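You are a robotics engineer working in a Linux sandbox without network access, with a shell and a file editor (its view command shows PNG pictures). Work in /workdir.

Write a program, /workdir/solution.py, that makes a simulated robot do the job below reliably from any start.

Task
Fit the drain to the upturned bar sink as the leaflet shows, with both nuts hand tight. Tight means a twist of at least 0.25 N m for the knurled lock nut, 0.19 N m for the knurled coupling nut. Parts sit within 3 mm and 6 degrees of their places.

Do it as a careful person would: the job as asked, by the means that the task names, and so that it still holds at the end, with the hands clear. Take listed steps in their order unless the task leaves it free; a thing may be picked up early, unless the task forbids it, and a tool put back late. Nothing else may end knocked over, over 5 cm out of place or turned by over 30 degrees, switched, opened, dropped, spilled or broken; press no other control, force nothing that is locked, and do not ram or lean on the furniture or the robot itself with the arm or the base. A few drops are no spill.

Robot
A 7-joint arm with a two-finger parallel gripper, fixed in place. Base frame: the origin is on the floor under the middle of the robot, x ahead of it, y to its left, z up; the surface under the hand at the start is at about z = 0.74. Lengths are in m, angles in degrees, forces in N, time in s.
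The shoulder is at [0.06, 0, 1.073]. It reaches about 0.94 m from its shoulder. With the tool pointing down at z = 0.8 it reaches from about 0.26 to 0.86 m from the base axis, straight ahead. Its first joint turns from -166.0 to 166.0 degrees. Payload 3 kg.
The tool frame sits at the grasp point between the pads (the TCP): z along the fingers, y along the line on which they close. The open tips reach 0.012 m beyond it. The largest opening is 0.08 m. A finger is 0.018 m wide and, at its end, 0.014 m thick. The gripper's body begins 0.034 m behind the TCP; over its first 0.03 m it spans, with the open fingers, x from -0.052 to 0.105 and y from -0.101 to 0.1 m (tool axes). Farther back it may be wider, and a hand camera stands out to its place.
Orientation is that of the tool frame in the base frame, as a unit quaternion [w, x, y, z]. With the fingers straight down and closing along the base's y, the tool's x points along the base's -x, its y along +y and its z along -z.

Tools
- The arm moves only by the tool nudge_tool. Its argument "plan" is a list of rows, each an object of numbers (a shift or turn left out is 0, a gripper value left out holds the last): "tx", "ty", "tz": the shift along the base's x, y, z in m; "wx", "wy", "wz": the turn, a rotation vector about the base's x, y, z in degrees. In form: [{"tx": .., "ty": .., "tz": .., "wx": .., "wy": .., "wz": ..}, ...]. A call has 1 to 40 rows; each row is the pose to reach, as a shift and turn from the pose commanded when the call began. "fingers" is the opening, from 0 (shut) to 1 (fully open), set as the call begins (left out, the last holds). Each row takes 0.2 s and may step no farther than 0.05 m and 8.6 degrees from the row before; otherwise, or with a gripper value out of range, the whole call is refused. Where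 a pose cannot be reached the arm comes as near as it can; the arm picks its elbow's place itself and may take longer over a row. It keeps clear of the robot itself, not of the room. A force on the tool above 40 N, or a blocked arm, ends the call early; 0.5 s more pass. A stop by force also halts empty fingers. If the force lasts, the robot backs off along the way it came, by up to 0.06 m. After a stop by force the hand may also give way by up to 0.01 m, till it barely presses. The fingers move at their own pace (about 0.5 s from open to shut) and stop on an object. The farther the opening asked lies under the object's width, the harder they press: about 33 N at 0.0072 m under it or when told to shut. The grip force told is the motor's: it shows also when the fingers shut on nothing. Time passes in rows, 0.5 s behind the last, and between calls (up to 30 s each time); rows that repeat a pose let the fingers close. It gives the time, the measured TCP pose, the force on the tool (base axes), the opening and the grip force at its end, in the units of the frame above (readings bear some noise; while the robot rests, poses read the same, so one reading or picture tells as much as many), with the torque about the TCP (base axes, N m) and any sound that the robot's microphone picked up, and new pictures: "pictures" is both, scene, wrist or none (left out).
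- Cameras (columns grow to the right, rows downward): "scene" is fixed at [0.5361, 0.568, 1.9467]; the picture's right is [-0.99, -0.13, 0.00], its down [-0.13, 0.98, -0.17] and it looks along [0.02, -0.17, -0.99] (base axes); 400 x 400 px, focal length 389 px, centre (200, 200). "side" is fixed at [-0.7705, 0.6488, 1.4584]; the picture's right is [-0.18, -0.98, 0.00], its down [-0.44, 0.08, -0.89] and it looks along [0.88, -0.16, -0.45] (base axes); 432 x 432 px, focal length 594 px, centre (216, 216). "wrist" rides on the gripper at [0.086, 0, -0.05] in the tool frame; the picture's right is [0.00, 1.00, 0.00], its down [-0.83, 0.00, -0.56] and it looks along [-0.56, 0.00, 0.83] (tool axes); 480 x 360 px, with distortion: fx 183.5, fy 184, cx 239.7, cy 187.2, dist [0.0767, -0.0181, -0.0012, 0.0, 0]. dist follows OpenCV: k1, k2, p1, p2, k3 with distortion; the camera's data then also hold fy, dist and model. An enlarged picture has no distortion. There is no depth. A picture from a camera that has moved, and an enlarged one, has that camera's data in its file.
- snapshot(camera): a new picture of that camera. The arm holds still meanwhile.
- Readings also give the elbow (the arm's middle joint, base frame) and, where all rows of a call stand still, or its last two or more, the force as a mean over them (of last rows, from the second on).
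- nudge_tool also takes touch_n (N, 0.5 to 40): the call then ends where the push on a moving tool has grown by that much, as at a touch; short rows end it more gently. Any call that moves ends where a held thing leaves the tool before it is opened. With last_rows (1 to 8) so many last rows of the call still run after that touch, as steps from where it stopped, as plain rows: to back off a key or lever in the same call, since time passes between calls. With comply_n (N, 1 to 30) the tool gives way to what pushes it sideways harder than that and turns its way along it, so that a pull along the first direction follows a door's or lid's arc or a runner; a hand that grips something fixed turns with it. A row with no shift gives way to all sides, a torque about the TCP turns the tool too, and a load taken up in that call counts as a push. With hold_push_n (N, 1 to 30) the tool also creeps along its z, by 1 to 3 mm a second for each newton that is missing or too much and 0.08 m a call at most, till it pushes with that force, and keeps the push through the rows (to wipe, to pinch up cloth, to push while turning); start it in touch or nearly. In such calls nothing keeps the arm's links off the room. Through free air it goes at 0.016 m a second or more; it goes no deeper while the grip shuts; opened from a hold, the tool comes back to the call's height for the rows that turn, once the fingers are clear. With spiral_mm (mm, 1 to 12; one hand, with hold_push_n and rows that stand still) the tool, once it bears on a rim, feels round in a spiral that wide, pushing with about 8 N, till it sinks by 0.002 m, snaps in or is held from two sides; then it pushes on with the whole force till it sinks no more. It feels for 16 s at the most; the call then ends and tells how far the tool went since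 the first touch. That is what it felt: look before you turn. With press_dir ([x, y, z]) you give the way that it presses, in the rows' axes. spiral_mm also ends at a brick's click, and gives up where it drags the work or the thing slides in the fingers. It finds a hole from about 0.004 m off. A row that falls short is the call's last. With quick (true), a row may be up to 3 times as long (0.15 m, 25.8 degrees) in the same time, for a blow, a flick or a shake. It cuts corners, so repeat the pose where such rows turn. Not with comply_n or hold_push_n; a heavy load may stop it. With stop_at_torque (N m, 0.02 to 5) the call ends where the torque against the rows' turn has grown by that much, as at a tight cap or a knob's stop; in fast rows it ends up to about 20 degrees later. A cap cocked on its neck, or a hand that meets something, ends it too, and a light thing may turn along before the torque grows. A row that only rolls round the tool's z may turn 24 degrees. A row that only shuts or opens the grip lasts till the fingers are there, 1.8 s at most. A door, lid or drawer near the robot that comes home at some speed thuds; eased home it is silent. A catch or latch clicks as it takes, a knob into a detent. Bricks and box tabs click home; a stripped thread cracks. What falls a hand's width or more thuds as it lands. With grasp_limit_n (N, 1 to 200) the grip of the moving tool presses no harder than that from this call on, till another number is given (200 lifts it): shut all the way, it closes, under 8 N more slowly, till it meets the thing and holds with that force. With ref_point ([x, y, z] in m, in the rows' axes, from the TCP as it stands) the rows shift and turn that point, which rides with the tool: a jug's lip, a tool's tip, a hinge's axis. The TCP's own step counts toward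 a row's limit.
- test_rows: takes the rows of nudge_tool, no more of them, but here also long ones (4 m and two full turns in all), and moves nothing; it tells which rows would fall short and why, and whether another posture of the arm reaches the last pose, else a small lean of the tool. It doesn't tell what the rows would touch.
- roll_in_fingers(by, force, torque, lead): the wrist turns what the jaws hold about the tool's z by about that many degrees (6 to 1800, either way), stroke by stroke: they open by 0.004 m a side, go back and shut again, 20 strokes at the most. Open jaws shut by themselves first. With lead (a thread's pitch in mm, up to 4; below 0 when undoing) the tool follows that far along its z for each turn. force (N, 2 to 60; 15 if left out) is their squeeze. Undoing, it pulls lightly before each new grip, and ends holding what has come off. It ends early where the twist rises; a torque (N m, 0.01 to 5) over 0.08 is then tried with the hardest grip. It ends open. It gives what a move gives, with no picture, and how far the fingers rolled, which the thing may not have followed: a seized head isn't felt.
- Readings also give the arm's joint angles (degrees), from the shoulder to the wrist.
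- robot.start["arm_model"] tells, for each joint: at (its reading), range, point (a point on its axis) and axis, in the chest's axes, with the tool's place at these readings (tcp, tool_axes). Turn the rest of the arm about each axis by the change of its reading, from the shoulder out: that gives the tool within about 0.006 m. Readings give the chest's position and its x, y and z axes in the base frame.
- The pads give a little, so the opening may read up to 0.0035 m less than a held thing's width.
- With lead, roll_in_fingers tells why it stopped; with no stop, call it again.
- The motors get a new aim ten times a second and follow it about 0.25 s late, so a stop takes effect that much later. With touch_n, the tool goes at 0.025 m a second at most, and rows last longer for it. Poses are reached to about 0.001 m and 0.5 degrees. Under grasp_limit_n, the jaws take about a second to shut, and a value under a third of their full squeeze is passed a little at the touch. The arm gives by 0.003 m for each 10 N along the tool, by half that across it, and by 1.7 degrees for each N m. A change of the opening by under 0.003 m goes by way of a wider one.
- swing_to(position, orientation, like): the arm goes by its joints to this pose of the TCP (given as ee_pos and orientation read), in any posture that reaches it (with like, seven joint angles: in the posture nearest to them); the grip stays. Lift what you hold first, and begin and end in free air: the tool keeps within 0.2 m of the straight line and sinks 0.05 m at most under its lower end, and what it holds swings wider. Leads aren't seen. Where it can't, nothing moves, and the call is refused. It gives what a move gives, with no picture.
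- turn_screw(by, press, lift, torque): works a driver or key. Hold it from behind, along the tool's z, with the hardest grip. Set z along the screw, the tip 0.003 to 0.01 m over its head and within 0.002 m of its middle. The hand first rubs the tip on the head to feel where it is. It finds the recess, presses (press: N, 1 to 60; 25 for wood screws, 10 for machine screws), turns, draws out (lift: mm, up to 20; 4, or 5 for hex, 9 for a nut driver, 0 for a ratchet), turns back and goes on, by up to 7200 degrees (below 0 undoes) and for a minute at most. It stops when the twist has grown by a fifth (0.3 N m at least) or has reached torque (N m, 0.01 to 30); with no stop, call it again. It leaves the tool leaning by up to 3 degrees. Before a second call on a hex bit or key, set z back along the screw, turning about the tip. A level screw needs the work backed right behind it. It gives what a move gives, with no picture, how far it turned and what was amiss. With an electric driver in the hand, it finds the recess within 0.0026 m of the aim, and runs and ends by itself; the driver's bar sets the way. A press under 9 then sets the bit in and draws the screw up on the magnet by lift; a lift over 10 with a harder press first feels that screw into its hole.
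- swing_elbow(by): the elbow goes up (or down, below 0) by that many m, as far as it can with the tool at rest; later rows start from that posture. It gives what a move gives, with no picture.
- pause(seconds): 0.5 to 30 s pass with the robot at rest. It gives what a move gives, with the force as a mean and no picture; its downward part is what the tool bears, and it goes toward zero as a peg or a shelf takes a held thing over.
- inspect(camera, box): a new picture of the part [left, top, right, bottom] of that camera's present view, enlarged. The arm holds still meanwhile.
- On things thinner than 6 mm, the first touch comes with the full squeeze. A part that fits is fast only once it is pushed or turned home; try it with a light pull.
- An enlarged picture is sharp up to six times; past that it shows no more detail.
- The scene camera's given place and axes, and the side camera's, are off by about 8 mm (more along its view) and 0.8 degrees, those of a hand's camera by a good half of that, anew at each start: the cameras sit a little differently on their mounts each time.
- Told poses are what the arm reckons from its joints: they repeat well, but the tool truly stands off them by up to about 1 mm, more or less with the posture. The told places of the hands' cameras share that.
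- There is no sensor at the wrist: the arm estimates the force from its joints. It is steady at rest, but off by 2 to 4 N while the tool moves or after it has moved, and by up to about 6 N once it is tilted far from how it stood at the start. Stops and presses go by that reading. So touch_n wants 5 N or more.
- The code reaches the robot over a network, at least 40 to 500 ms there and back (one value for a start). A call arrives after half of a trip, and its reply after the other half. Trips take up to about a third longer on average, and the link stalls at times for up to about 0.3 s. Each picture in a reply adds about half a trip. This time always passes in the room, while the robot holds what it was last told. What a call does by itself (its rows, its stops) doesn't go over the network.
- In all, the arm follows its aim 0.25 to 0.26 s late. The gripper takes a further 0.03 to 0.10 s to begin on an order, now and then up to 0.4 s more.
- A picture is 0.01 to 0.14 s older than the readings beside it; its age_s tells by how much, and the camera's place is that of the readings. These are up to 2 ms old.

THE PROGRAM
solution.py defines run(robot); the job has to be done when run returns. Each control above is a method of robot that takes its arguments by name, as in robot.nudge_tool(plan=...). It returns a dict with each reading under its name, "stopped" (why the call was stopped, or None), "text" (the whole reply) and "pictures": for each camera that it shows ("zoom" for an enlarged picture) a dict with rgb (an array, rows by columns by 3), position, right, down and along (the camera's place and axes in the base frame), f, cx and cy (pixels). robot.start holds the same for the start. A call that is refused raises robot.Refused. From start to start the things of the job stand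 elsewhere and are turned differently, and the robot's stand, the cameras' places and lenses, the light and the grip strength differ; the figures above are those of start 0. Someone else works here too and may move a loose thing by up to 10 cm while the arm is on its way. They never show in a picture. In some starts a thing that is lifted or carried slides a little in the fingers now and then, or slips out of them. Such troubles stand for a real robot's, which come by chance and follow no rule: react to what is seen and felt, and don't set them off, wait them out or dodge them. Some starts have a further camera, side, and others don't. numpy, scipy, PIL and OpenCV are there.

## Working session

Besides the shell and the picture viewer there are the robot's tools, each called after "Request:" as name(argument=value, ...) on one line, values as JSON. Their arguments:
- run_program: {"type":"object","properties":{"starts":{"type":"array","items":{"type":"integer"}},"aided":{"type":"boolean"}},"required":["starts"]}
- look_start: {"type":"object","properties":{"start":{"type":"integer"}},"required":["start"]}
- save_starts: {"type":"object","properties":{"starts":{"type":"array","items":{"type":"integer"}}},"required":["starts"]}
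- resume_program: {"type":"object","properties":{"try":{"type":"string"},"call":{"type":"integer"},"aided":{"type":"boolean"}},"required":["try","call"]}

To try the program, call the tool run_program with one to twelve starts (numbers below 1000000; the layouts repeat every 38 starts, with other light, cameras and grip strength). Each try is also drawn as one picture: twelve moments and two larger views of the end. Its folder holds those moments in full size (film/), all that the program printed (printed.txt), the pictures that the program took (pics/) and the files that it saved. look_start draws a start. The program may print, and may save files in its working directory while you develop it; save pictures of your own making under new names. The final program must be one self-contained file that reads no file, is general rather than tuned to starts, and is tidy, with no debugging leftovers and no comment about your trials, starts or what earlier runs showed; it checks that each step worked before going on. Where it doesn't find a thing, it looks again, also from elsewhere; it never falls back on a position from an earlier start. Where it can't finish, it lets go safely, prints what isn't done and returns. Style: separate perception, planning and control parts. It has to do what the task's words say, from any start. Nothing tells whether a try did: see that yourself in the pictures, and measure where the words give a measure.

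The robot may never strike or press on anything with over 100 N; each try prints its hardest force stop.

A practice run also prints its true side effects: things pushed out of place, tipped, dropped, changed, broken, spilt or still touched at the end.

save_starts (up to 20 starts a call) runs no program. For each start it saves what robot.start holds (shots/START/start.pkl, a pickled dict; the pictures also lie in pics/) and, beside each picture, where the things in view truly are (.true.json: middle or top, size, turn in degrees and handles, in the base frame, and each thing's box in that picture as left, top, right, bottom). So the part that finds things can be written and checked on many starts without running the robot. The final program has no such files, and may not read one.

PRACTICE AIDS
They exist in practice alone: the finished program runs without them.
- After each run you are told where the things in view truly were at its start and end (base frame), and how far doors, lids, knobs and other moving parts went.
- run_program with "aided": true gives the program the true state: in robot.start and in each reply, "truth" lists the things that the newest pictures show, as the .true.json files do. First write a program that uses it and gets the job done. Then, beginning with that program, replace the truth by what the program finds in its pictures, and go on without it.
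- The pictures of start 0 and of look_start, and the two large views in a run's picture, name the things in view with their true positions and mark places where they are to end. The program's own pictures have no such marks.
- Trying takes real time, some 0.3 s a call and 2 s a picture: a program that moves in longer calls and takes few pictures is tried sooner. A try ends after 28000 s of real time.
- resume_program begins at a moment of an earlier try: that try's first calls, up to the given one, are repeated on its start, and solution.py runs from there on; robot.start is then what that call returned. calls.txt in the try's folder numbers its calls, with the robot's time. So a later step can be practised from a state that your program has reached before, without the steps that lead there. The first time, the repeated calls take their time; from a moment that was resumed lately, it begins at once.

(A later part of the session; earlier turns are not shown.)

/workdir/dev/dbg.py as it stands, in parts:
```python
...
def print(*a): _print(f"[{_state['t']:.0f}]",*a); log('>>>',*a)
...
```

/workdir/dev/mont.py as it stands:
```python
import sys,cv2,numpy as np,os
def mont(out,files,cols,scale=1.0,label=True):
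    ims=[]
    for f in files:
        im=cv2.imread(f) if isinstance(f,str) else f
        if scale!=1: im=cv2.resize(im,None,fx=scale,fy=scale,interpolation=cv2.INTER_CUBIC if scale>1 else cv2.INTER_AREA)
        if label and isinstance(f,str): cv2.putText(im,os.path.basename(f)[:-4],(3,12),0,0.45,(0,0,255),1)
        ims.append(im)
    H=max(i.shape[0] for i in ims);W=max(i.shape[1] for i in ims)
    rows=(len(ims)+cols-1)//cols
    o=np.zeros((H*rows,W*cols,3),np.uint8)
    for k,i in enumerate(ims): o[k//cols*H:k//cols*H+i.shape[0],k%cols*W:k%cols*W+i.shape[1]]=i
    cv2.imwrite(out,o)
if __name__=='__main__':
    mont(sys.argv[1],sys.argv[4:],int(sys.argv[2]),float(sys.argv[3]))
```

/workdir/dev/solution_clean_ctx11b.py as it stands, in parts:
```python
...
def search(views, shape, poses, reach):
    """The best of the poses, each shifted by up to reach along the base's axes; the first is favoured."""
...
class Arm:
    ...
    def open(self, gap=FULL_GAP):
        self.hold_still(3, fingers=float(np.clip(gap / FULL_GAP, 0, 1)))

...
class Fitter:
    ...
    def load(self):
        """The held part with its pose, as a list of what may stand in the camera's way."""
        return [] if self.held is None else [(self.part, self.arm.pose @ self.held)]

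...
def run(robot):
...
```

Request:
run_program(starts=[171,172,173,174,175,176,177,178,179,180,181,182])

```text
start 171: the program ran to its end; ended at 922 s after 514 calls; force stops 0; side effects: none; picture: runs/058_start171/film.png
truly, at the start (base frame, m): rubber gasket middle [0.202, 0.583, 0.759], turned -45.0 degrees; fibre friction ring middle [0.138, 0.675, 0.758], turned -45.0 degrees; pressure ring middle [0.168, 0.479, 0.753], turned 153.0 degrees; flanged washer middle [0.71, 0.325, 0.758], turned -91.0 degrees; chrome tailpiece middle [0.69, 0.412, 0.794], turned -108.0 degrees; knurled lock nut middle [0.239, 0.817, 0.755], turned 110.0 degrees; knurled coupling nut middle [0.694, 0.14, 0.757], turned -123.0 degrees
truly, at the end (base frame, m): rubber gasket middle [0.427, 0.456, 0.861], turned -69.0 degrees; fibre friction ring middle [0.427, 0.456, 0.863], turned -66.0 degrees; pressure ring middle [0.427, 0.457, 0.869], turned 122.0 degrees; flanged washer middle [0.427, 0.456, 0.908], turned -67.0 degrees; chrome tailpiece middle [0.427, 0.456, 0.954], turned -91.0 degrees; knurled lock nut middle [0.427, 0.456, 0.88], turned 65.0 degrees; knurled coupling nut middle [0.427, 0.456, 0.907], turned 95.0 degrees; bar sink middle [0.427, 0.456, 0.828], turned -47.0 degrees; drain job board middle [0.421, 0.449, 0.749], turned -45.0 degrees
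The rubber gasket is in its place.
The fibre friction ring is in its place.
The pressure ring is in its place.
The knurled lock nut is in its place.
The knurled lock nut is tight: it took 0.80 N m.
The flanged washer is in its place.
The chrome tailpiece is in its place.
The knurled coupling nut is in its place.
The knurled coupling nut is tight: it took 0.77 N m.

start 172: the program ran to its end; ended at 1040 s after 548 calls; force stops 0; side effects: none; picture: runs/058_start172/film.png
truly, at the start (base frame, m): rubber gasket middle [0.237, 0.548, 0.759], turned -45.0 degrees; fibre friction ring middle [0.173, 0.64, 0.758], turned -45.0 degrees; pressure ring middle [0.129, 0.539, 0.753], turned -161.0 degrees; flanged washer middle [0.624, 0.261, 0.758], turned -148.0 degrees; chrome tailpiece middle [0.728, 0.241, 0.794], turned -35.0 degrees; knurled lock nut middle [0.303, 0.775, 0.755], turned 46.0 degrees; knurled coupling nut middle [0.512, 0.139, 0.757], turned 8.0 degrees; bar sink middle [0.463, 0.421, 0.828], turned -45.0 degrees; drain job board middle [0.456, 0.414, 0.749], turned -45.0 degrees
truly, at the end (base frame, m): rubber gasket middle [0.462, 0.421, 0.861], turned -71.0 degrees; fibre friction ring middle [0.462, 0.421, 0.863], turned -67.0 degrees; pressure ring middle [0.462, 0.421, 0.869], turned 158.0 degrees; flanged washer middle [0.462, 0.422, 0.908], turned 148.0 degrees; chrome tailpiece middle [0.462, 0.421, 0.954], turned -10.0 degrees; knurled lock nut middle [0.462, 0.421, 0.88], turned 4.0 degrees; knurled coupling nut middle [0.462, 0.421, 0.907], turned -144.0 degrees; bar sink middle [0.462, 0.421, 0.828], turned -46.0 degrees; drain job board middle [0.456, 0.414, 0.749], turned -45.0 degrees
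The rubber gasket is in its place.
The fibre friction ring is in its place.
The pressure ring is in its place.
The knurled lock nut is in its place.
The knurled lock nut is tight: it took 0.60 N m.
The flanged washer: it is not where it seemed to be.
The flanged washer is in its place.
The chrome tailpiece is in its place.
The knurled coupling nut is in its place.
The knurled coupling nut is tight: it took 0.66 N m.

start 173: the program ran to its end; ended at 948 s after 485 calls; force stops 0; side effects: none; picture: runs/058_start173/film.png
truly, at the start (base frame, m): rubber gasket middle [0.131, 0.583, 0.759], turned -45.0 degrees; fibre friction ring middle [0.067, 0.675, 0.758], turned -45.0 degrees; pressure ring middle [0.066, 0.51, 0.753], turned -105.0 degrees; flanged washer middle [0.542, 0.371, 0.758], turned -17.0 degrees; chrome tailpiece middle [0.489, 0.126, 0.794], turned -155.0 degrees; knurled lock nut middle [0.15, 0.704, 0.755], turned 66.0 degrees; knurled coupling nut middle [0.431, 0.223, 0.757], turned -137.0 degrees; bar sink middle [0.357, 0.456, 0.828], turned -45.0 degrees
truly, at the end (base frame, m): rubber gasket middle [0.356, 0.456, 0.861], turned -70.0 degrees; fibre friction ring middle [0.356, 0.456, 0.863], turned -53.0 degrees; pressure ring middle [0.356, 0.456, 0.869], turned -144.0 degrees; flanged washer middle [0.357, 0.456, 0.908], turned -43.0 degrees; chrome tailpiece middle [0.356, 0.456, 0.954], turned -114.0 degrees; knurled lock nut middle [0.356, 0.456, 0.88], turned 4.0 degrees; knurled coupling nut middle [0.356, 0.456, 0.907], turned 128.0 degrees; bar sink middle [0.356, 0.456, 0.828], turned -47.0 degrees; drain job board middle [0.35, 0.449, 0.749], turned -45.0 degrees
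The rubber gasket is in its place.
The fibre friction ring is in its place.
The pressure ring is in its place.
The knurled lock nut is in its place.
The knurled lock nut is tight: it took 0.88 N m.
The flanged washer is in its place.
The chrome tailpiece is in its place.
The knurled coupling nut is in its place.
The knurled coupling nut is tight: it took 0.72 N m.

start 174: the program ran to its end; ended at 1000 s after 514 calls; force stops 0; side effects: none; picture: runs/058_start174/film.png
truly, at the start (base frame, m): rubber gasket middle [0.272, 0.654, 0.759], turned -45.0 degrees; fibre friction ring middle [0.209, 0.746, 0.758], turned -45.0 degrees; pressure ring middle [0.35, 0.722, 0.753], turned -137.0 degrees; flanged washer middle [0.633, 0.245, 0.758], turned 102.0 degrees; chrome tailpiece middle [0.782, 0.216, 0.794], turned -72.0 degrees; knurled lock nut middle [0.205, 0.618, 0.755], turned 40.0 degrees; knurled coupling nut middle [0.593, 0.356, 0.757], turned 16.0 degrees
truly, at the end (base frame, m): rubber gasket middle [0.49, 0.521, 0.861], turned -72.0 degrees; fibre friction ring middle [0.49, 0.52, 0.863], turned -63.0 degrees; pressure ring middle [0.49, 0.52, 0.869], turned -161.0 degrees; flanged washer middle [0.49, 0.521, 0.908], turned 129.0 degrees; chrome tailpiece middle [0.49, 0.521, 0.954], turned -40.0 degrees; knurled lock nut middle [0.49, 0.52, 0.88], turned 26.0 degrees; knurled coupling nut middle [0.49, 0.52, 0.907], turned 153.0 degrees; bar sink middle [0.49, 0.52, 0.828], turned -47.0 degrees; drain job board middle [0.491, 0.52, 0.749], turned -45.0 degrees
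The rubber gasket is in its place.
The fibre friction ring is in its place.
The pressure ring is in its place.
The knurled lock nut is in its place.
The knurled lock nut is tight: it took 0.53 N m.
The flanged washer is in its place.
The chrome tailpiece is in its place.
The knurled coupling nut is in its place.
The knurled coupling nut is tight: it took 0.86 N m.

start 175: the program ran to its end; ended at 1028 s after 544 calls; force stops 0; side effects: none; picture: runs/058_start175/film.png
truly, at the start (base frame, m): rubber gasket middle [0.202, 0.583, 0.759], turned -45.0 degrees; fibre friction ring middle [0.138, 0.675, 0.758], turned -45.0 degrees; pressure ring middle [0.139, 0.521, 0.753], turned 137.0 degrees; flanged washer middle [0.482, 0.212, 0.758], turned 148.0 degrees; chrome tailpiece middle [0.568, 0.124, 0.794], turned -22.0 degrees; knurled lock nut middle [0.388, 0.696, 0.755], turned 55.0 degrees; knurled coupling nut middle [0.622, 0.346, 0.757], turned -159.0 degrees; bar sink middle [0.428, 0.456, 0.828], turned -45.0 degrees; drain job board middle [0.421, 0.449, 0.749], turned -45.0 degrees
truly, at the end (base frame, m): rubber gasket middle [0.426, 0.456, 0.861], turned -71.0 degrees; fibre friction ring middle [0.426, 0.456, 0.863], turned -67.0 degrees; pressure ring middle [0.426, 0.455, 0.869], turned 101.0 degrees; flanged washer middle [0.426, 0.455, 0.908], turned 129.0 degrees; chrome tailpiece middle [0.426, 0.456, 0.954], turned 14.0 degrees; knurled lock nut middle [0.426, 0.455, 0.88], turned 37.0 degrees; knurled coupling nut middle [0.426, 0.455, 0.907], turned -7.0 degrees; bar sink middle [0.426, 0.455, 0.828], turned -48.0 degrees; drain job board middle [0.421, 0.449, 0.749], turned -45.0 degrees
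The rubber gasket is in its place.
The fibre friction ring is in its place.
The pressure ring is in its place.
The knurled lock nut is in its place.
The knurled lock nut is tight: it took 0.77 N m.
The flanged washer: it is not where it seemed to be.
The flanged washer is in its place.
The chrome tailpiece is in its place.
The knurled coupling nut is in its place.
The knurled coupling nut is tight: it took 0.71 N m.

start 176: the program ran to its end; ended at 893 s after 496 calls; force stops 0; side effects: none; picture: runs/058_start176/film.png
truly, at the start (base frame, m): rubber gasket middle [0.272, 0.583, 0.759], turned -45.0 degrees; fibre friction ring middle [0.209, 0.675, 0.758], turned -45.0 degrees; pressure ring middle [0.438, 0.684, 0.753], turned 161.0 degrees; flanged washer middle [0.549, 0.232, 0.758], turned -168.0 degrees; chrome tailpiece middle [0.777, 0.337, 0.794], turned -97.0 degrees; knurled lock nut middle [0.378, 0.78, 0.755], turned 63.0 degrees; knurled coupling nut middle [0.733, 0.402, 0.757], turned 4.0 degrees
truly, at the end (base frame, m): rubber gasket middle [0.497, 0.457, 0.861], turned -67.0 degrees; fibre friction ring middle [0.498, 0.457, 0.863], turned -64.0 degrees; pressure ring middle [0.498, 0.456, 0.869], turned 143.0 degrees; flanged washer middle [0.498, 0.457, 0.908], turned -162.0 degrees; chrome tailpiece middle [0.498, 0.457, 0.954], turned -76.0 degrees; knurled lock nut middle [0.498, 0.457, 0.88], turned 37.0 degrees; knurled coupling nut middle [0.498, 0.457, 0.907], turned -146.0 degrees; bar sink middle [0.498, 0.457, 0.828], turned -45.0 degrees; drain job board middle [0.491, 0.449, 0.749], turned -45.0 degrees
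The rubber gasket is in its place.
The fibre friction ring is in its place.
The pressure ring is in its place.
The knurled lock nut is in its place.
The knurled lock nut is tight: it took 0.81 N m.
The flanged washer is in its place.
The chrome tailpiece is in its place.
The knurled coupling nut is in its place.
The knurled coupling nut is tight: it took 0.71 N m.

start 177: the program ran to its end; ended at 949 s after 498 calls; force stops 0; side effects: none; picture: runs/058_start177/film.png
truly, at the start (base frame, m): rubber gasket middle [0.202, 0.583, 0.759], turned -45.0 degrees; fibre friction ring middle [0.138, 0.675, 0.758], turned -45.0 degrees; pressure ring middle [0.319, 0.675, 0.753], turned -25.0 degrees; flanged washer middle [0.657, 0.162, 0.758], turned -118.0 degrees; chrome tailpiece middle [0.571, 0.202, 0.794], turned 174.0 degrees; knurled lock nut middle [0.122, 0.53, 0.755], turned -64.0 degrees; knurled coupling nut middle [0.665, 0.408, 0.757], turned 173.0 degrees; bar sink middle [0.428, 0.456, 0.828], turned -45.0 degrees; drain job board middle [0.421, 0.449, 0.749], turned -45.0 degrees
truly, at the end (base frame, m): rubber gasket middle [0.427, 0.457, 0.861], turned -71.0 degrees; fibre friction ring middle [0.426, 0.456, 0.863], turned -68.0 degrees; pressure ring middle [0.426, 0.456, 0.869], turned -49.0 degrees; flanged washer middle [0.426, 0.457, 0.908], turned -83.0 degrees; chrome tailpiece middle [0.427, 0.456, 0.954], turned -158.0 degrees; knurled lock nut middle [0.426, 0.456, 0.88], turned -115.0 degrees; knurled coupling nut middle [0.426, 0.456, 0.907], turned 23.0 degrees; bar sink middle [0.426, 0.456, 0.828], turned -48.0 degrees; drain job board middle [0.42, 0.449, 0.749], turned -45.0 degrees
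The rubber gasket is in its place.
The fibre friction ring is in its place.
The pressure ring is in its place.
The knurled lock nut is in its place.
The knurled lock nut is tight: it took 0.61 N m.
The flanged washer: it is not where it seemed to be.
The flanged washer is in its place.
The chrome tailpiece is in its place.
The knurled coupling nut is in its place.
The knurled coupling nut is tight: it took 0.83 N m.

start 178: the program ran to its end; ended at 1081 s after 492 calls; force stops 0; side effects: none; picture: runs/058_start178/film.png
truly, at the start (base frame, m): rubber gasket middle [0.166, 0.548, 0.759], turned -45.0 degrees; fibre friction ring middle [0.103, 0.64, 0.758], turned -45.0 degrees; pressure ring middle [0.334, 0.663, 0.753], turned 65.0 degrees; flanged washer middle [0.617, 0.105, 0.758], turned 38.0 degrees; chrome tailpiece middle [0.475, 0.222, 0.794], turned -163.0 degrees; knurled lock nut middle [0.05, 0.549, 0.755], turned 158.0 degrees; knurled coupling nut middle [0.659, 0.165, 0.757], turned 9.0 degrees; bar sink middle [0.392, 0.421, 0.828], turned -45.0 degrees
truly, at the end (base frame, m): rubber gasket middle [0.39, 0.421, 0.861], turned -78.0 degrees; fibre friction ring middle [0.392, 0.421, 0.863], turned -55.0 degrees; pressure ring middle [0.392, 0.421, 0.869], turned 43.0 degrees; flanged washer middle [0.391, 0.42, 0.908], turned 86.0 degrees; chrome tailpiece middle [0.391, 0.421, 0.954], turned -156.0 degrees; knurled lock nut middle [0.391, 0.421, 0.88], turned 100.0 degrees; knurled coupling nut middle [0.391, 0.421, 0.907], turned -135.0 degrees; bar sink middle [0.391, 0.421, 0.828], turned -48.0 degrees; drain job board middle [0.385, 0.414, 0.749], turned -45.0 degrees
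The rubber gasket is in its place.
The fibre friction ring is in its place.
The pressure ring is in its place.
The knurled lock nut is in its place.
The knurled lock nut is tight: it took 0.57 N m.
The flanged washer: it is not where it seemed to be.
The flanged washer is in its place.
The chrome tailpiece is in its place.
The knurled coupling nut is in its place.
The knurled coupling nut is tight: it took 0.66 N m.

start 179: the program ran to its end; ended at 1083 s after 511 calls; force stops 0; side effects: none; picture: runs/058_start179/film.png
truly, at the start (base frame, m): rubber gasket middle [0.166, 0.548, 0.759], turned -45.0 degrees; fibre friction ring middle [0.103, 0.64, 0.758], turned -45.0 degrees; pressure ring middle [0.25, 0.761, 0.753], turned -35.0 degrees; flanged washer middle [0.578, 0.081, 0.758], turned 6.0 degrees; chrome tailpiece middle [0.43, 0.17, 0.794], turned -78.0 degrees; knurled lock nut middle [0.257, 0.582, 0.755], turned 151.0 degrees; knurled coupling nut middle [0.531, 0.252, 0.757], turned -169.0 degrees; bar sink middle [0.392, 0.421, 0.828], turned -45.0 degrees; drain job board middle [0.385, 0.414, 0.749], turned -45.0 degrees
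truly, at the end (base frame, m): rubber gasket middle [0.391, 0.418, 0.861], turned -72.0 degrees; fibre friction ring middle [0.391, 0.418, 0.863], turned -53.0 degrees; pressure ring middle [0.39, 0.418, 0.869], turned -64.0 degrees; flanged washer middle [0.391, 0.418, 0.908], turned 48.0 degrees; chrome tailpiece middle [0.391, 0.418, 0.954], turned -52.0 degrees; knurled lock nut middle [0.391, 0.418, 0.88], turned -141.0 degrees; knurled coupling nut middle [0.391, 0.418, 0.907], turned -12.0 degrees; bar sink middle [0.391, 0.418, 0.828], turned -47.0 degrees; drain job board middle [0.385, 0.414, 0.749], turned -45.0 degrees
The rubber gasket is in its place.
The fibre friction ring is in its place.
The pressure ring is in its place.
The knurled lock nut is in its place.
The knurled lock nut is tight: it took 0.50 N m.
The flanged washer is in its place.
The chrome tailpiece is in its place.
The knurled coupling nut is in its place.
The knurled coupling nut is tight: it took 0.65 N m.

start 180: the program ran to its end; ended at 1063 s after 569 calls; force stops 0; side effects: none; picture: runs/058_start180/film.png
truly, at the start (base frame, m): rubber gasket middle [0.272, 0.583, 0.759], turned -45.0 degrees; fibre friction ring middle [0.209, 0.675, 0.758], turned -45.0 degrees; pressure ring middle [0.426, 0.675, 0.753], turned -124.0 degrees; flanged washer middle [0.768, 0.359, 0.758], turned 123.0 degrees; chrome tailpiece middle [0.786, 0.252, 0.794], turned 141.0 degrees; knurled lock nut middle [0.197, 0.556, 0.755], turned 128.0 degrees; knurled coupling nut middle [0.571, 0.159, 0.757], turned 51.0 degrees; bar sink middle [0.499, 0.456, 0.828], turned -45.0 degrees; drain job board middle [0.491, 0.449, 0.749], turned -45.0 degrees
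truly, at the end (base frame, m): rubber gasket middle [0.496, 0.456, 0.861], turned -75.0 degrees; fibre friction ring middle [0.496, 0.457, 0.863], turned -68.0 degrees; pressure ring middle [0.496, 0.456, 0.869], turned -143.0 degrees; chrome tailpiece middle [0.496, 0.457, 0.954], turned 179.0 degrees; knurled lock nut middle [0.496, 0.457, 0.88], turned 107.0 degrees; knurled coupling nut middle [0.496, 0.457, 0.907], turned -97.0 degrees; bar sink middle [0.496, 0.457, 0.828], turned -50.0 degrees; drain job board middle [0.492, 0.449, 0.749], turned -45.0 degrees
The rubber gasket is in its place.
The fibre friction ring is in its place.
The pressure ring: it slipped out of the fingers.
The pressure ring is in its place.
The knurled lock nut is in its place.
The knurled lock nut is tight: it took 0.64 N m.
The flanged washer is in its place.
The chrome tailpiece: it slipped out of the fingers.
The chrome tailpiece: the fingers did not close on it.
The chrome tailpiece is in its place.
The knurled coupling nut is in its place.
The knurled coupling nut is tight: it took 0.52 N m.

start 181: the program ran to its end; ended at 1196 s after 527 calls; force stops 0; side effects: none; picture: runs/058_start181/film.png
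truly, at the start (base frame, m): rubber gasket middle [0.237, 0.619, 0.759], turned -45.0 degrees; fibre friction ring middle [0.173, 0.711, 0.758], turned -45.0 degrees; pressure ring middle [0.112, 0.648, 0.753], turned -134.0 degrees; flanged washer middle [0.642, 0.273, 0.758], turned 32.0 degrees; chrome tailpiece middle [0.496, 0.25, 0.794], turned -2.0 degrees; knurled lock nut middle [0.34, 0.82, 0.755], turned 97.0 degrees; knurled coupling nut middle [0.626, 0.181, 0.757], turned 108.0 degrees; bar sink middle [0.463, 0.491, 0.828], turned -45.0 degrees
truly, at the end (base frame, m): rubber gasket middle [0.46, 0.491, 0.861], turned -69.0 degrees; fibre friction ring middle [0.461, 0.49, 0.863], turned -45.0 degrees; pressure ring middle [0.461, 0.49, 0.869], turned -174.0 degrees; flanged washer middle [0.46, 0.491, 0.908], turned 56.0 degrees; chrome tailpiece middle [0.46, 0.49, 0.954], turned 18.0 degrees; knurled lock nut middle [0.46, 0.49, 0.88], turned -79.0 degrees; knurled coupling nut middle [0.46, 0.49, 0.907], turned -41.0 degrees; bar sink middle [0.46, 0.49, 0.828], turned -47.0 degrees; drain job board middle [0.456, 0.484, 0.749], turned -45.0 degrees
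The rubber gasket is in its place.
The fibre friction ring: it slipped out of the fingers.
The fibre friction ring is in its place.
The pressure ring is in its place.
The knurled lock nut is in its place.
The knurled lock nut is tight: it took 0.78 N m.
The flanged washer is in its place.
The chrome tailpiece is in its place.
The knurled coupling nut is in its place.
The knurled coupling nut is tight: it took 0.55 N m.

start 182: the program ran to its end; ended at 977 s after 459 calls; force stops 0; side effects: none; picture: runs/058_start182/film.png
truly, at the start (base frame, m): rubber gasket middle [0.131, 0.583, 0.759], turned -45.0 degrees; fibre friction ring middle [0.067, 0.675, 0.758], turned -45.0 degrees; pressure ring middle [0.246, 0.687, 0.753], turned 52.0 degrees; flanged washer middle [0.586, 0.11, 0.758], turned -153.0 degrees; chrome tailpiece middle [0.55, 0.204, 0.794], turned -100.0 degrees; knurled lock nut middle [0.128, 0.757, 0.755], turned 106.0 degrees; knurled coupling nut middle [0.593, 0.39, 0.757], turned -140.0 degrees; bar sink middle [0.357, 0.456, 0.828], turned -45.0 degrees; drain job board middle [0.35, 0.449, 0.749], turned -45.0 degrees
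truly, at the end (base frame, m): rubber gasket middle [0.356, 0.456, 0.861], turned -69.0 degrees; fibre friction ring middle [0.357, 0.455, 0.863], turned -51.0 degrees; pressure ring middle [0.357, 0.456, 0.869], turned 29.0 degrees; chrome tailpiece middle [0.357, 0.455, 0.954], turned -65.0 degrees; knurled lock nut middle [0.357, 0.455, 0.88], turned 60.0 degrees; knurled coupling nut middle [0.357, 0.455, 0.907], turned 92.0 degrees; bar sink middle [0.357, 0.455, 0.828], turned -46.0 degrees; drain job board middle [0.35, 0.449, 0.749], turned -45.0 degrees
The rubber gasket is in its place.
The fibre friction ring is in its place.
The pressure ring is in its place.
The knurled lock nut is in its place.
The knurled lock nut is tight: it took 0.77 N m.
The flanged washer is in its place.
The chrome tailpiece is in its place.
The knurled coupling nut is in its place.
The knurled coupling nut is tight: it took 0.49 N m.
```

```bash
cd /workdir && python3 - <<'E'
import glob,json,re,subprocess,numpy as np
key=lambda f:int(re.search(r'/(\d+)_zoom',f).group(1))
last=[sorted(glob.glob(f'runs/058_start{s}/pics/*_zoom.png'),key=key)[-1] for s in range(171,183)]
subprocess.run(['python3','dev/mont.py','/tmp/ends.png','4','0.62']+last)
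for s in (180,182):
    F=sorted(glob.glob(f'runs/058_start{s}/pics/*_zoom.png'),key=key)
    print(s,len(F))
    print(' '.join(f"{key(f)}:{json.load(open(f[:-3]+'json'))['position'][2]:.3f}" for f in F[-62:]))
E
```

```text
180 161
372:1.099 373:1.099 375:0.971 378:0.924 380:0.971 382:0.924 392:1.070 394:1.070 397:1.100 399:1.156 401:1.100 403:0.960 406:0.960 408:1.100 409:1.100 412:1.101 413:1.101 414:1.101 415:1.101 416:1.101 418:0.990 419:0.990 420:0.990 421:0.990 423:0.925 430:1.048 431:1.048 441:1.085 442:1.085 444:0.990 445:0.990 446:0.990 447:0.990 448:0.990 451:0.851 458:1.111 459:1.111 460:1.111 468:1.085 469:1.085 474:1.014 480:1.013 487:1.012 493:1.012 499:1.012 505:1.012 512:1.011 518:1.010 525:1.010 531:1.010 539:1.009 545:1.008 551:1.008 558:1.008 564:1.007 570:1.007 576:1.006 582:1.006 589:1.006 609:1.005 623:1.085 624:1.085
182 123
215:0.941 221:0.940 228:0.939 252:0.938 272:0.993 273:0.993 276:1.100 277:1.100 278:1.100 280:1.100 281:1.100 282:1.100 285:0.989 286:0.989 287:0.989 288:0.989 289:0.989 292:0.853 300:0.994 301:0.994 308:1.003 309:1.003 313:0.990 314:0.990 315:0.990 316:0.990 317:0.990 319:0.924 326:1.047 327:1.047 337:1.085 338:1.085 340:0.991 341:0.991 342:0.991 345:0.851 353:1.113 354:1.113 355:1.113 362:1.085 363:1.085 369:1.014 375:1.013 382:1.012 388:1.012 394:1.012 401:1.011 407:1.011 413:1.010 420:1.010 427:1.009 433:1.009 440:1.009 446:1.008 452:1.007 459:1.007 466:1.007 472:1.006 478:1.006 497:1.005 511:1.085 512:1.085
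```

View /tmp/ends.png

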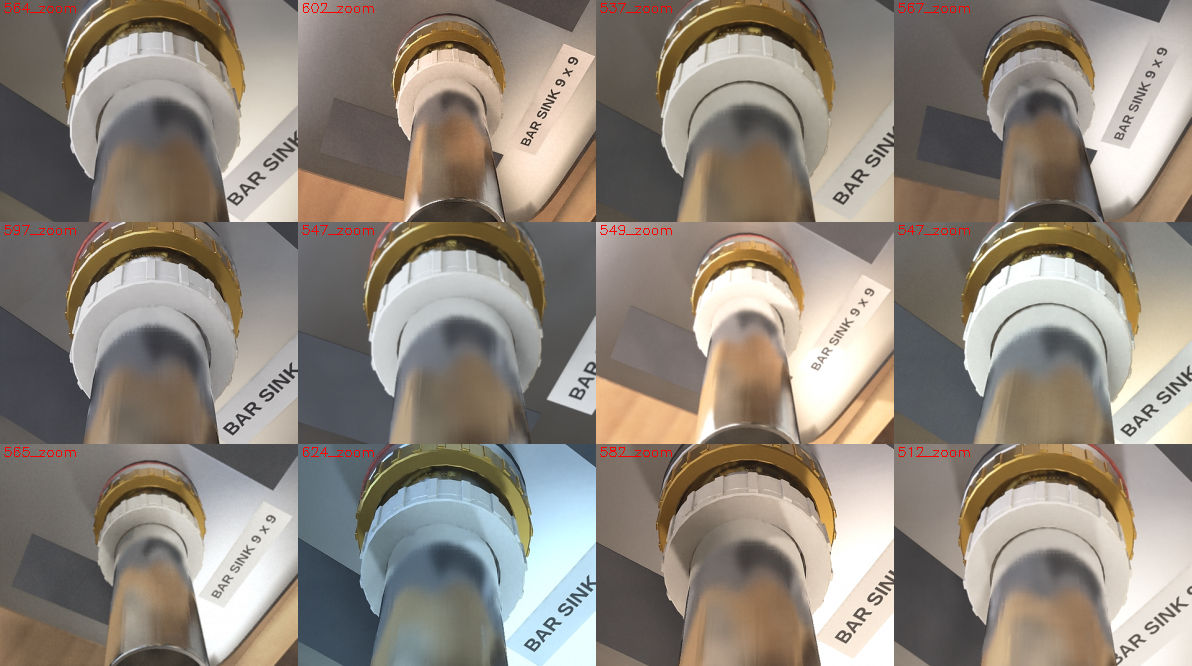

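```bash
cd /workdir && python3 dev/mont.py /tmp/w.png 3 0.8 runs/058_start180/pics/{430,431,442}_zoom.png runs/058_start182/pics/{309,326,338}_zoom.png; cmp solution.py runs/058_start182/solution.py && echo same
```

```text
same
```

View /tmp/w.png

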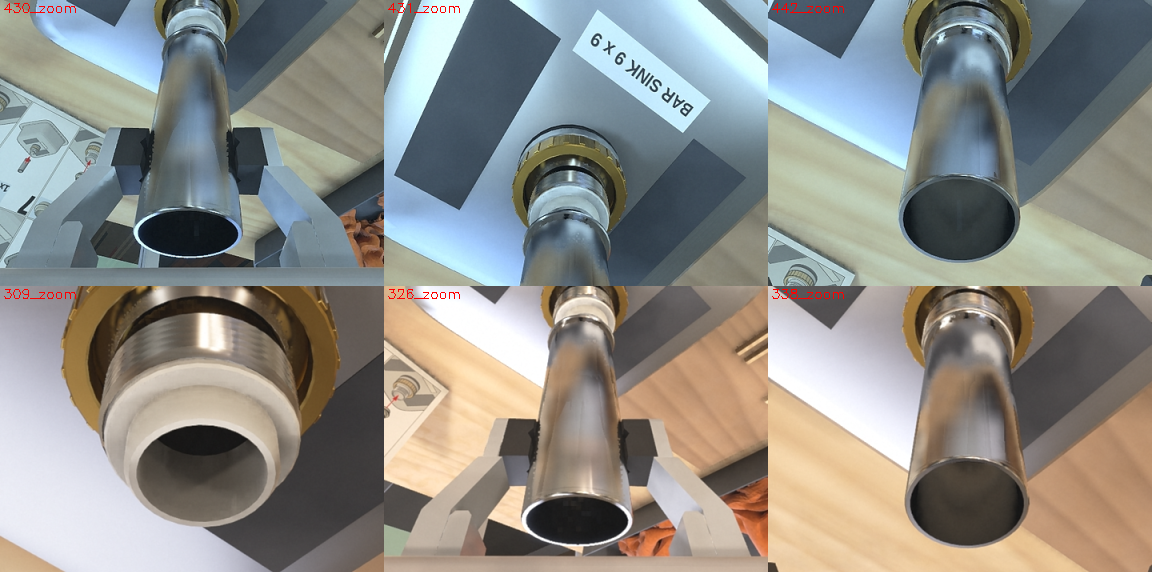

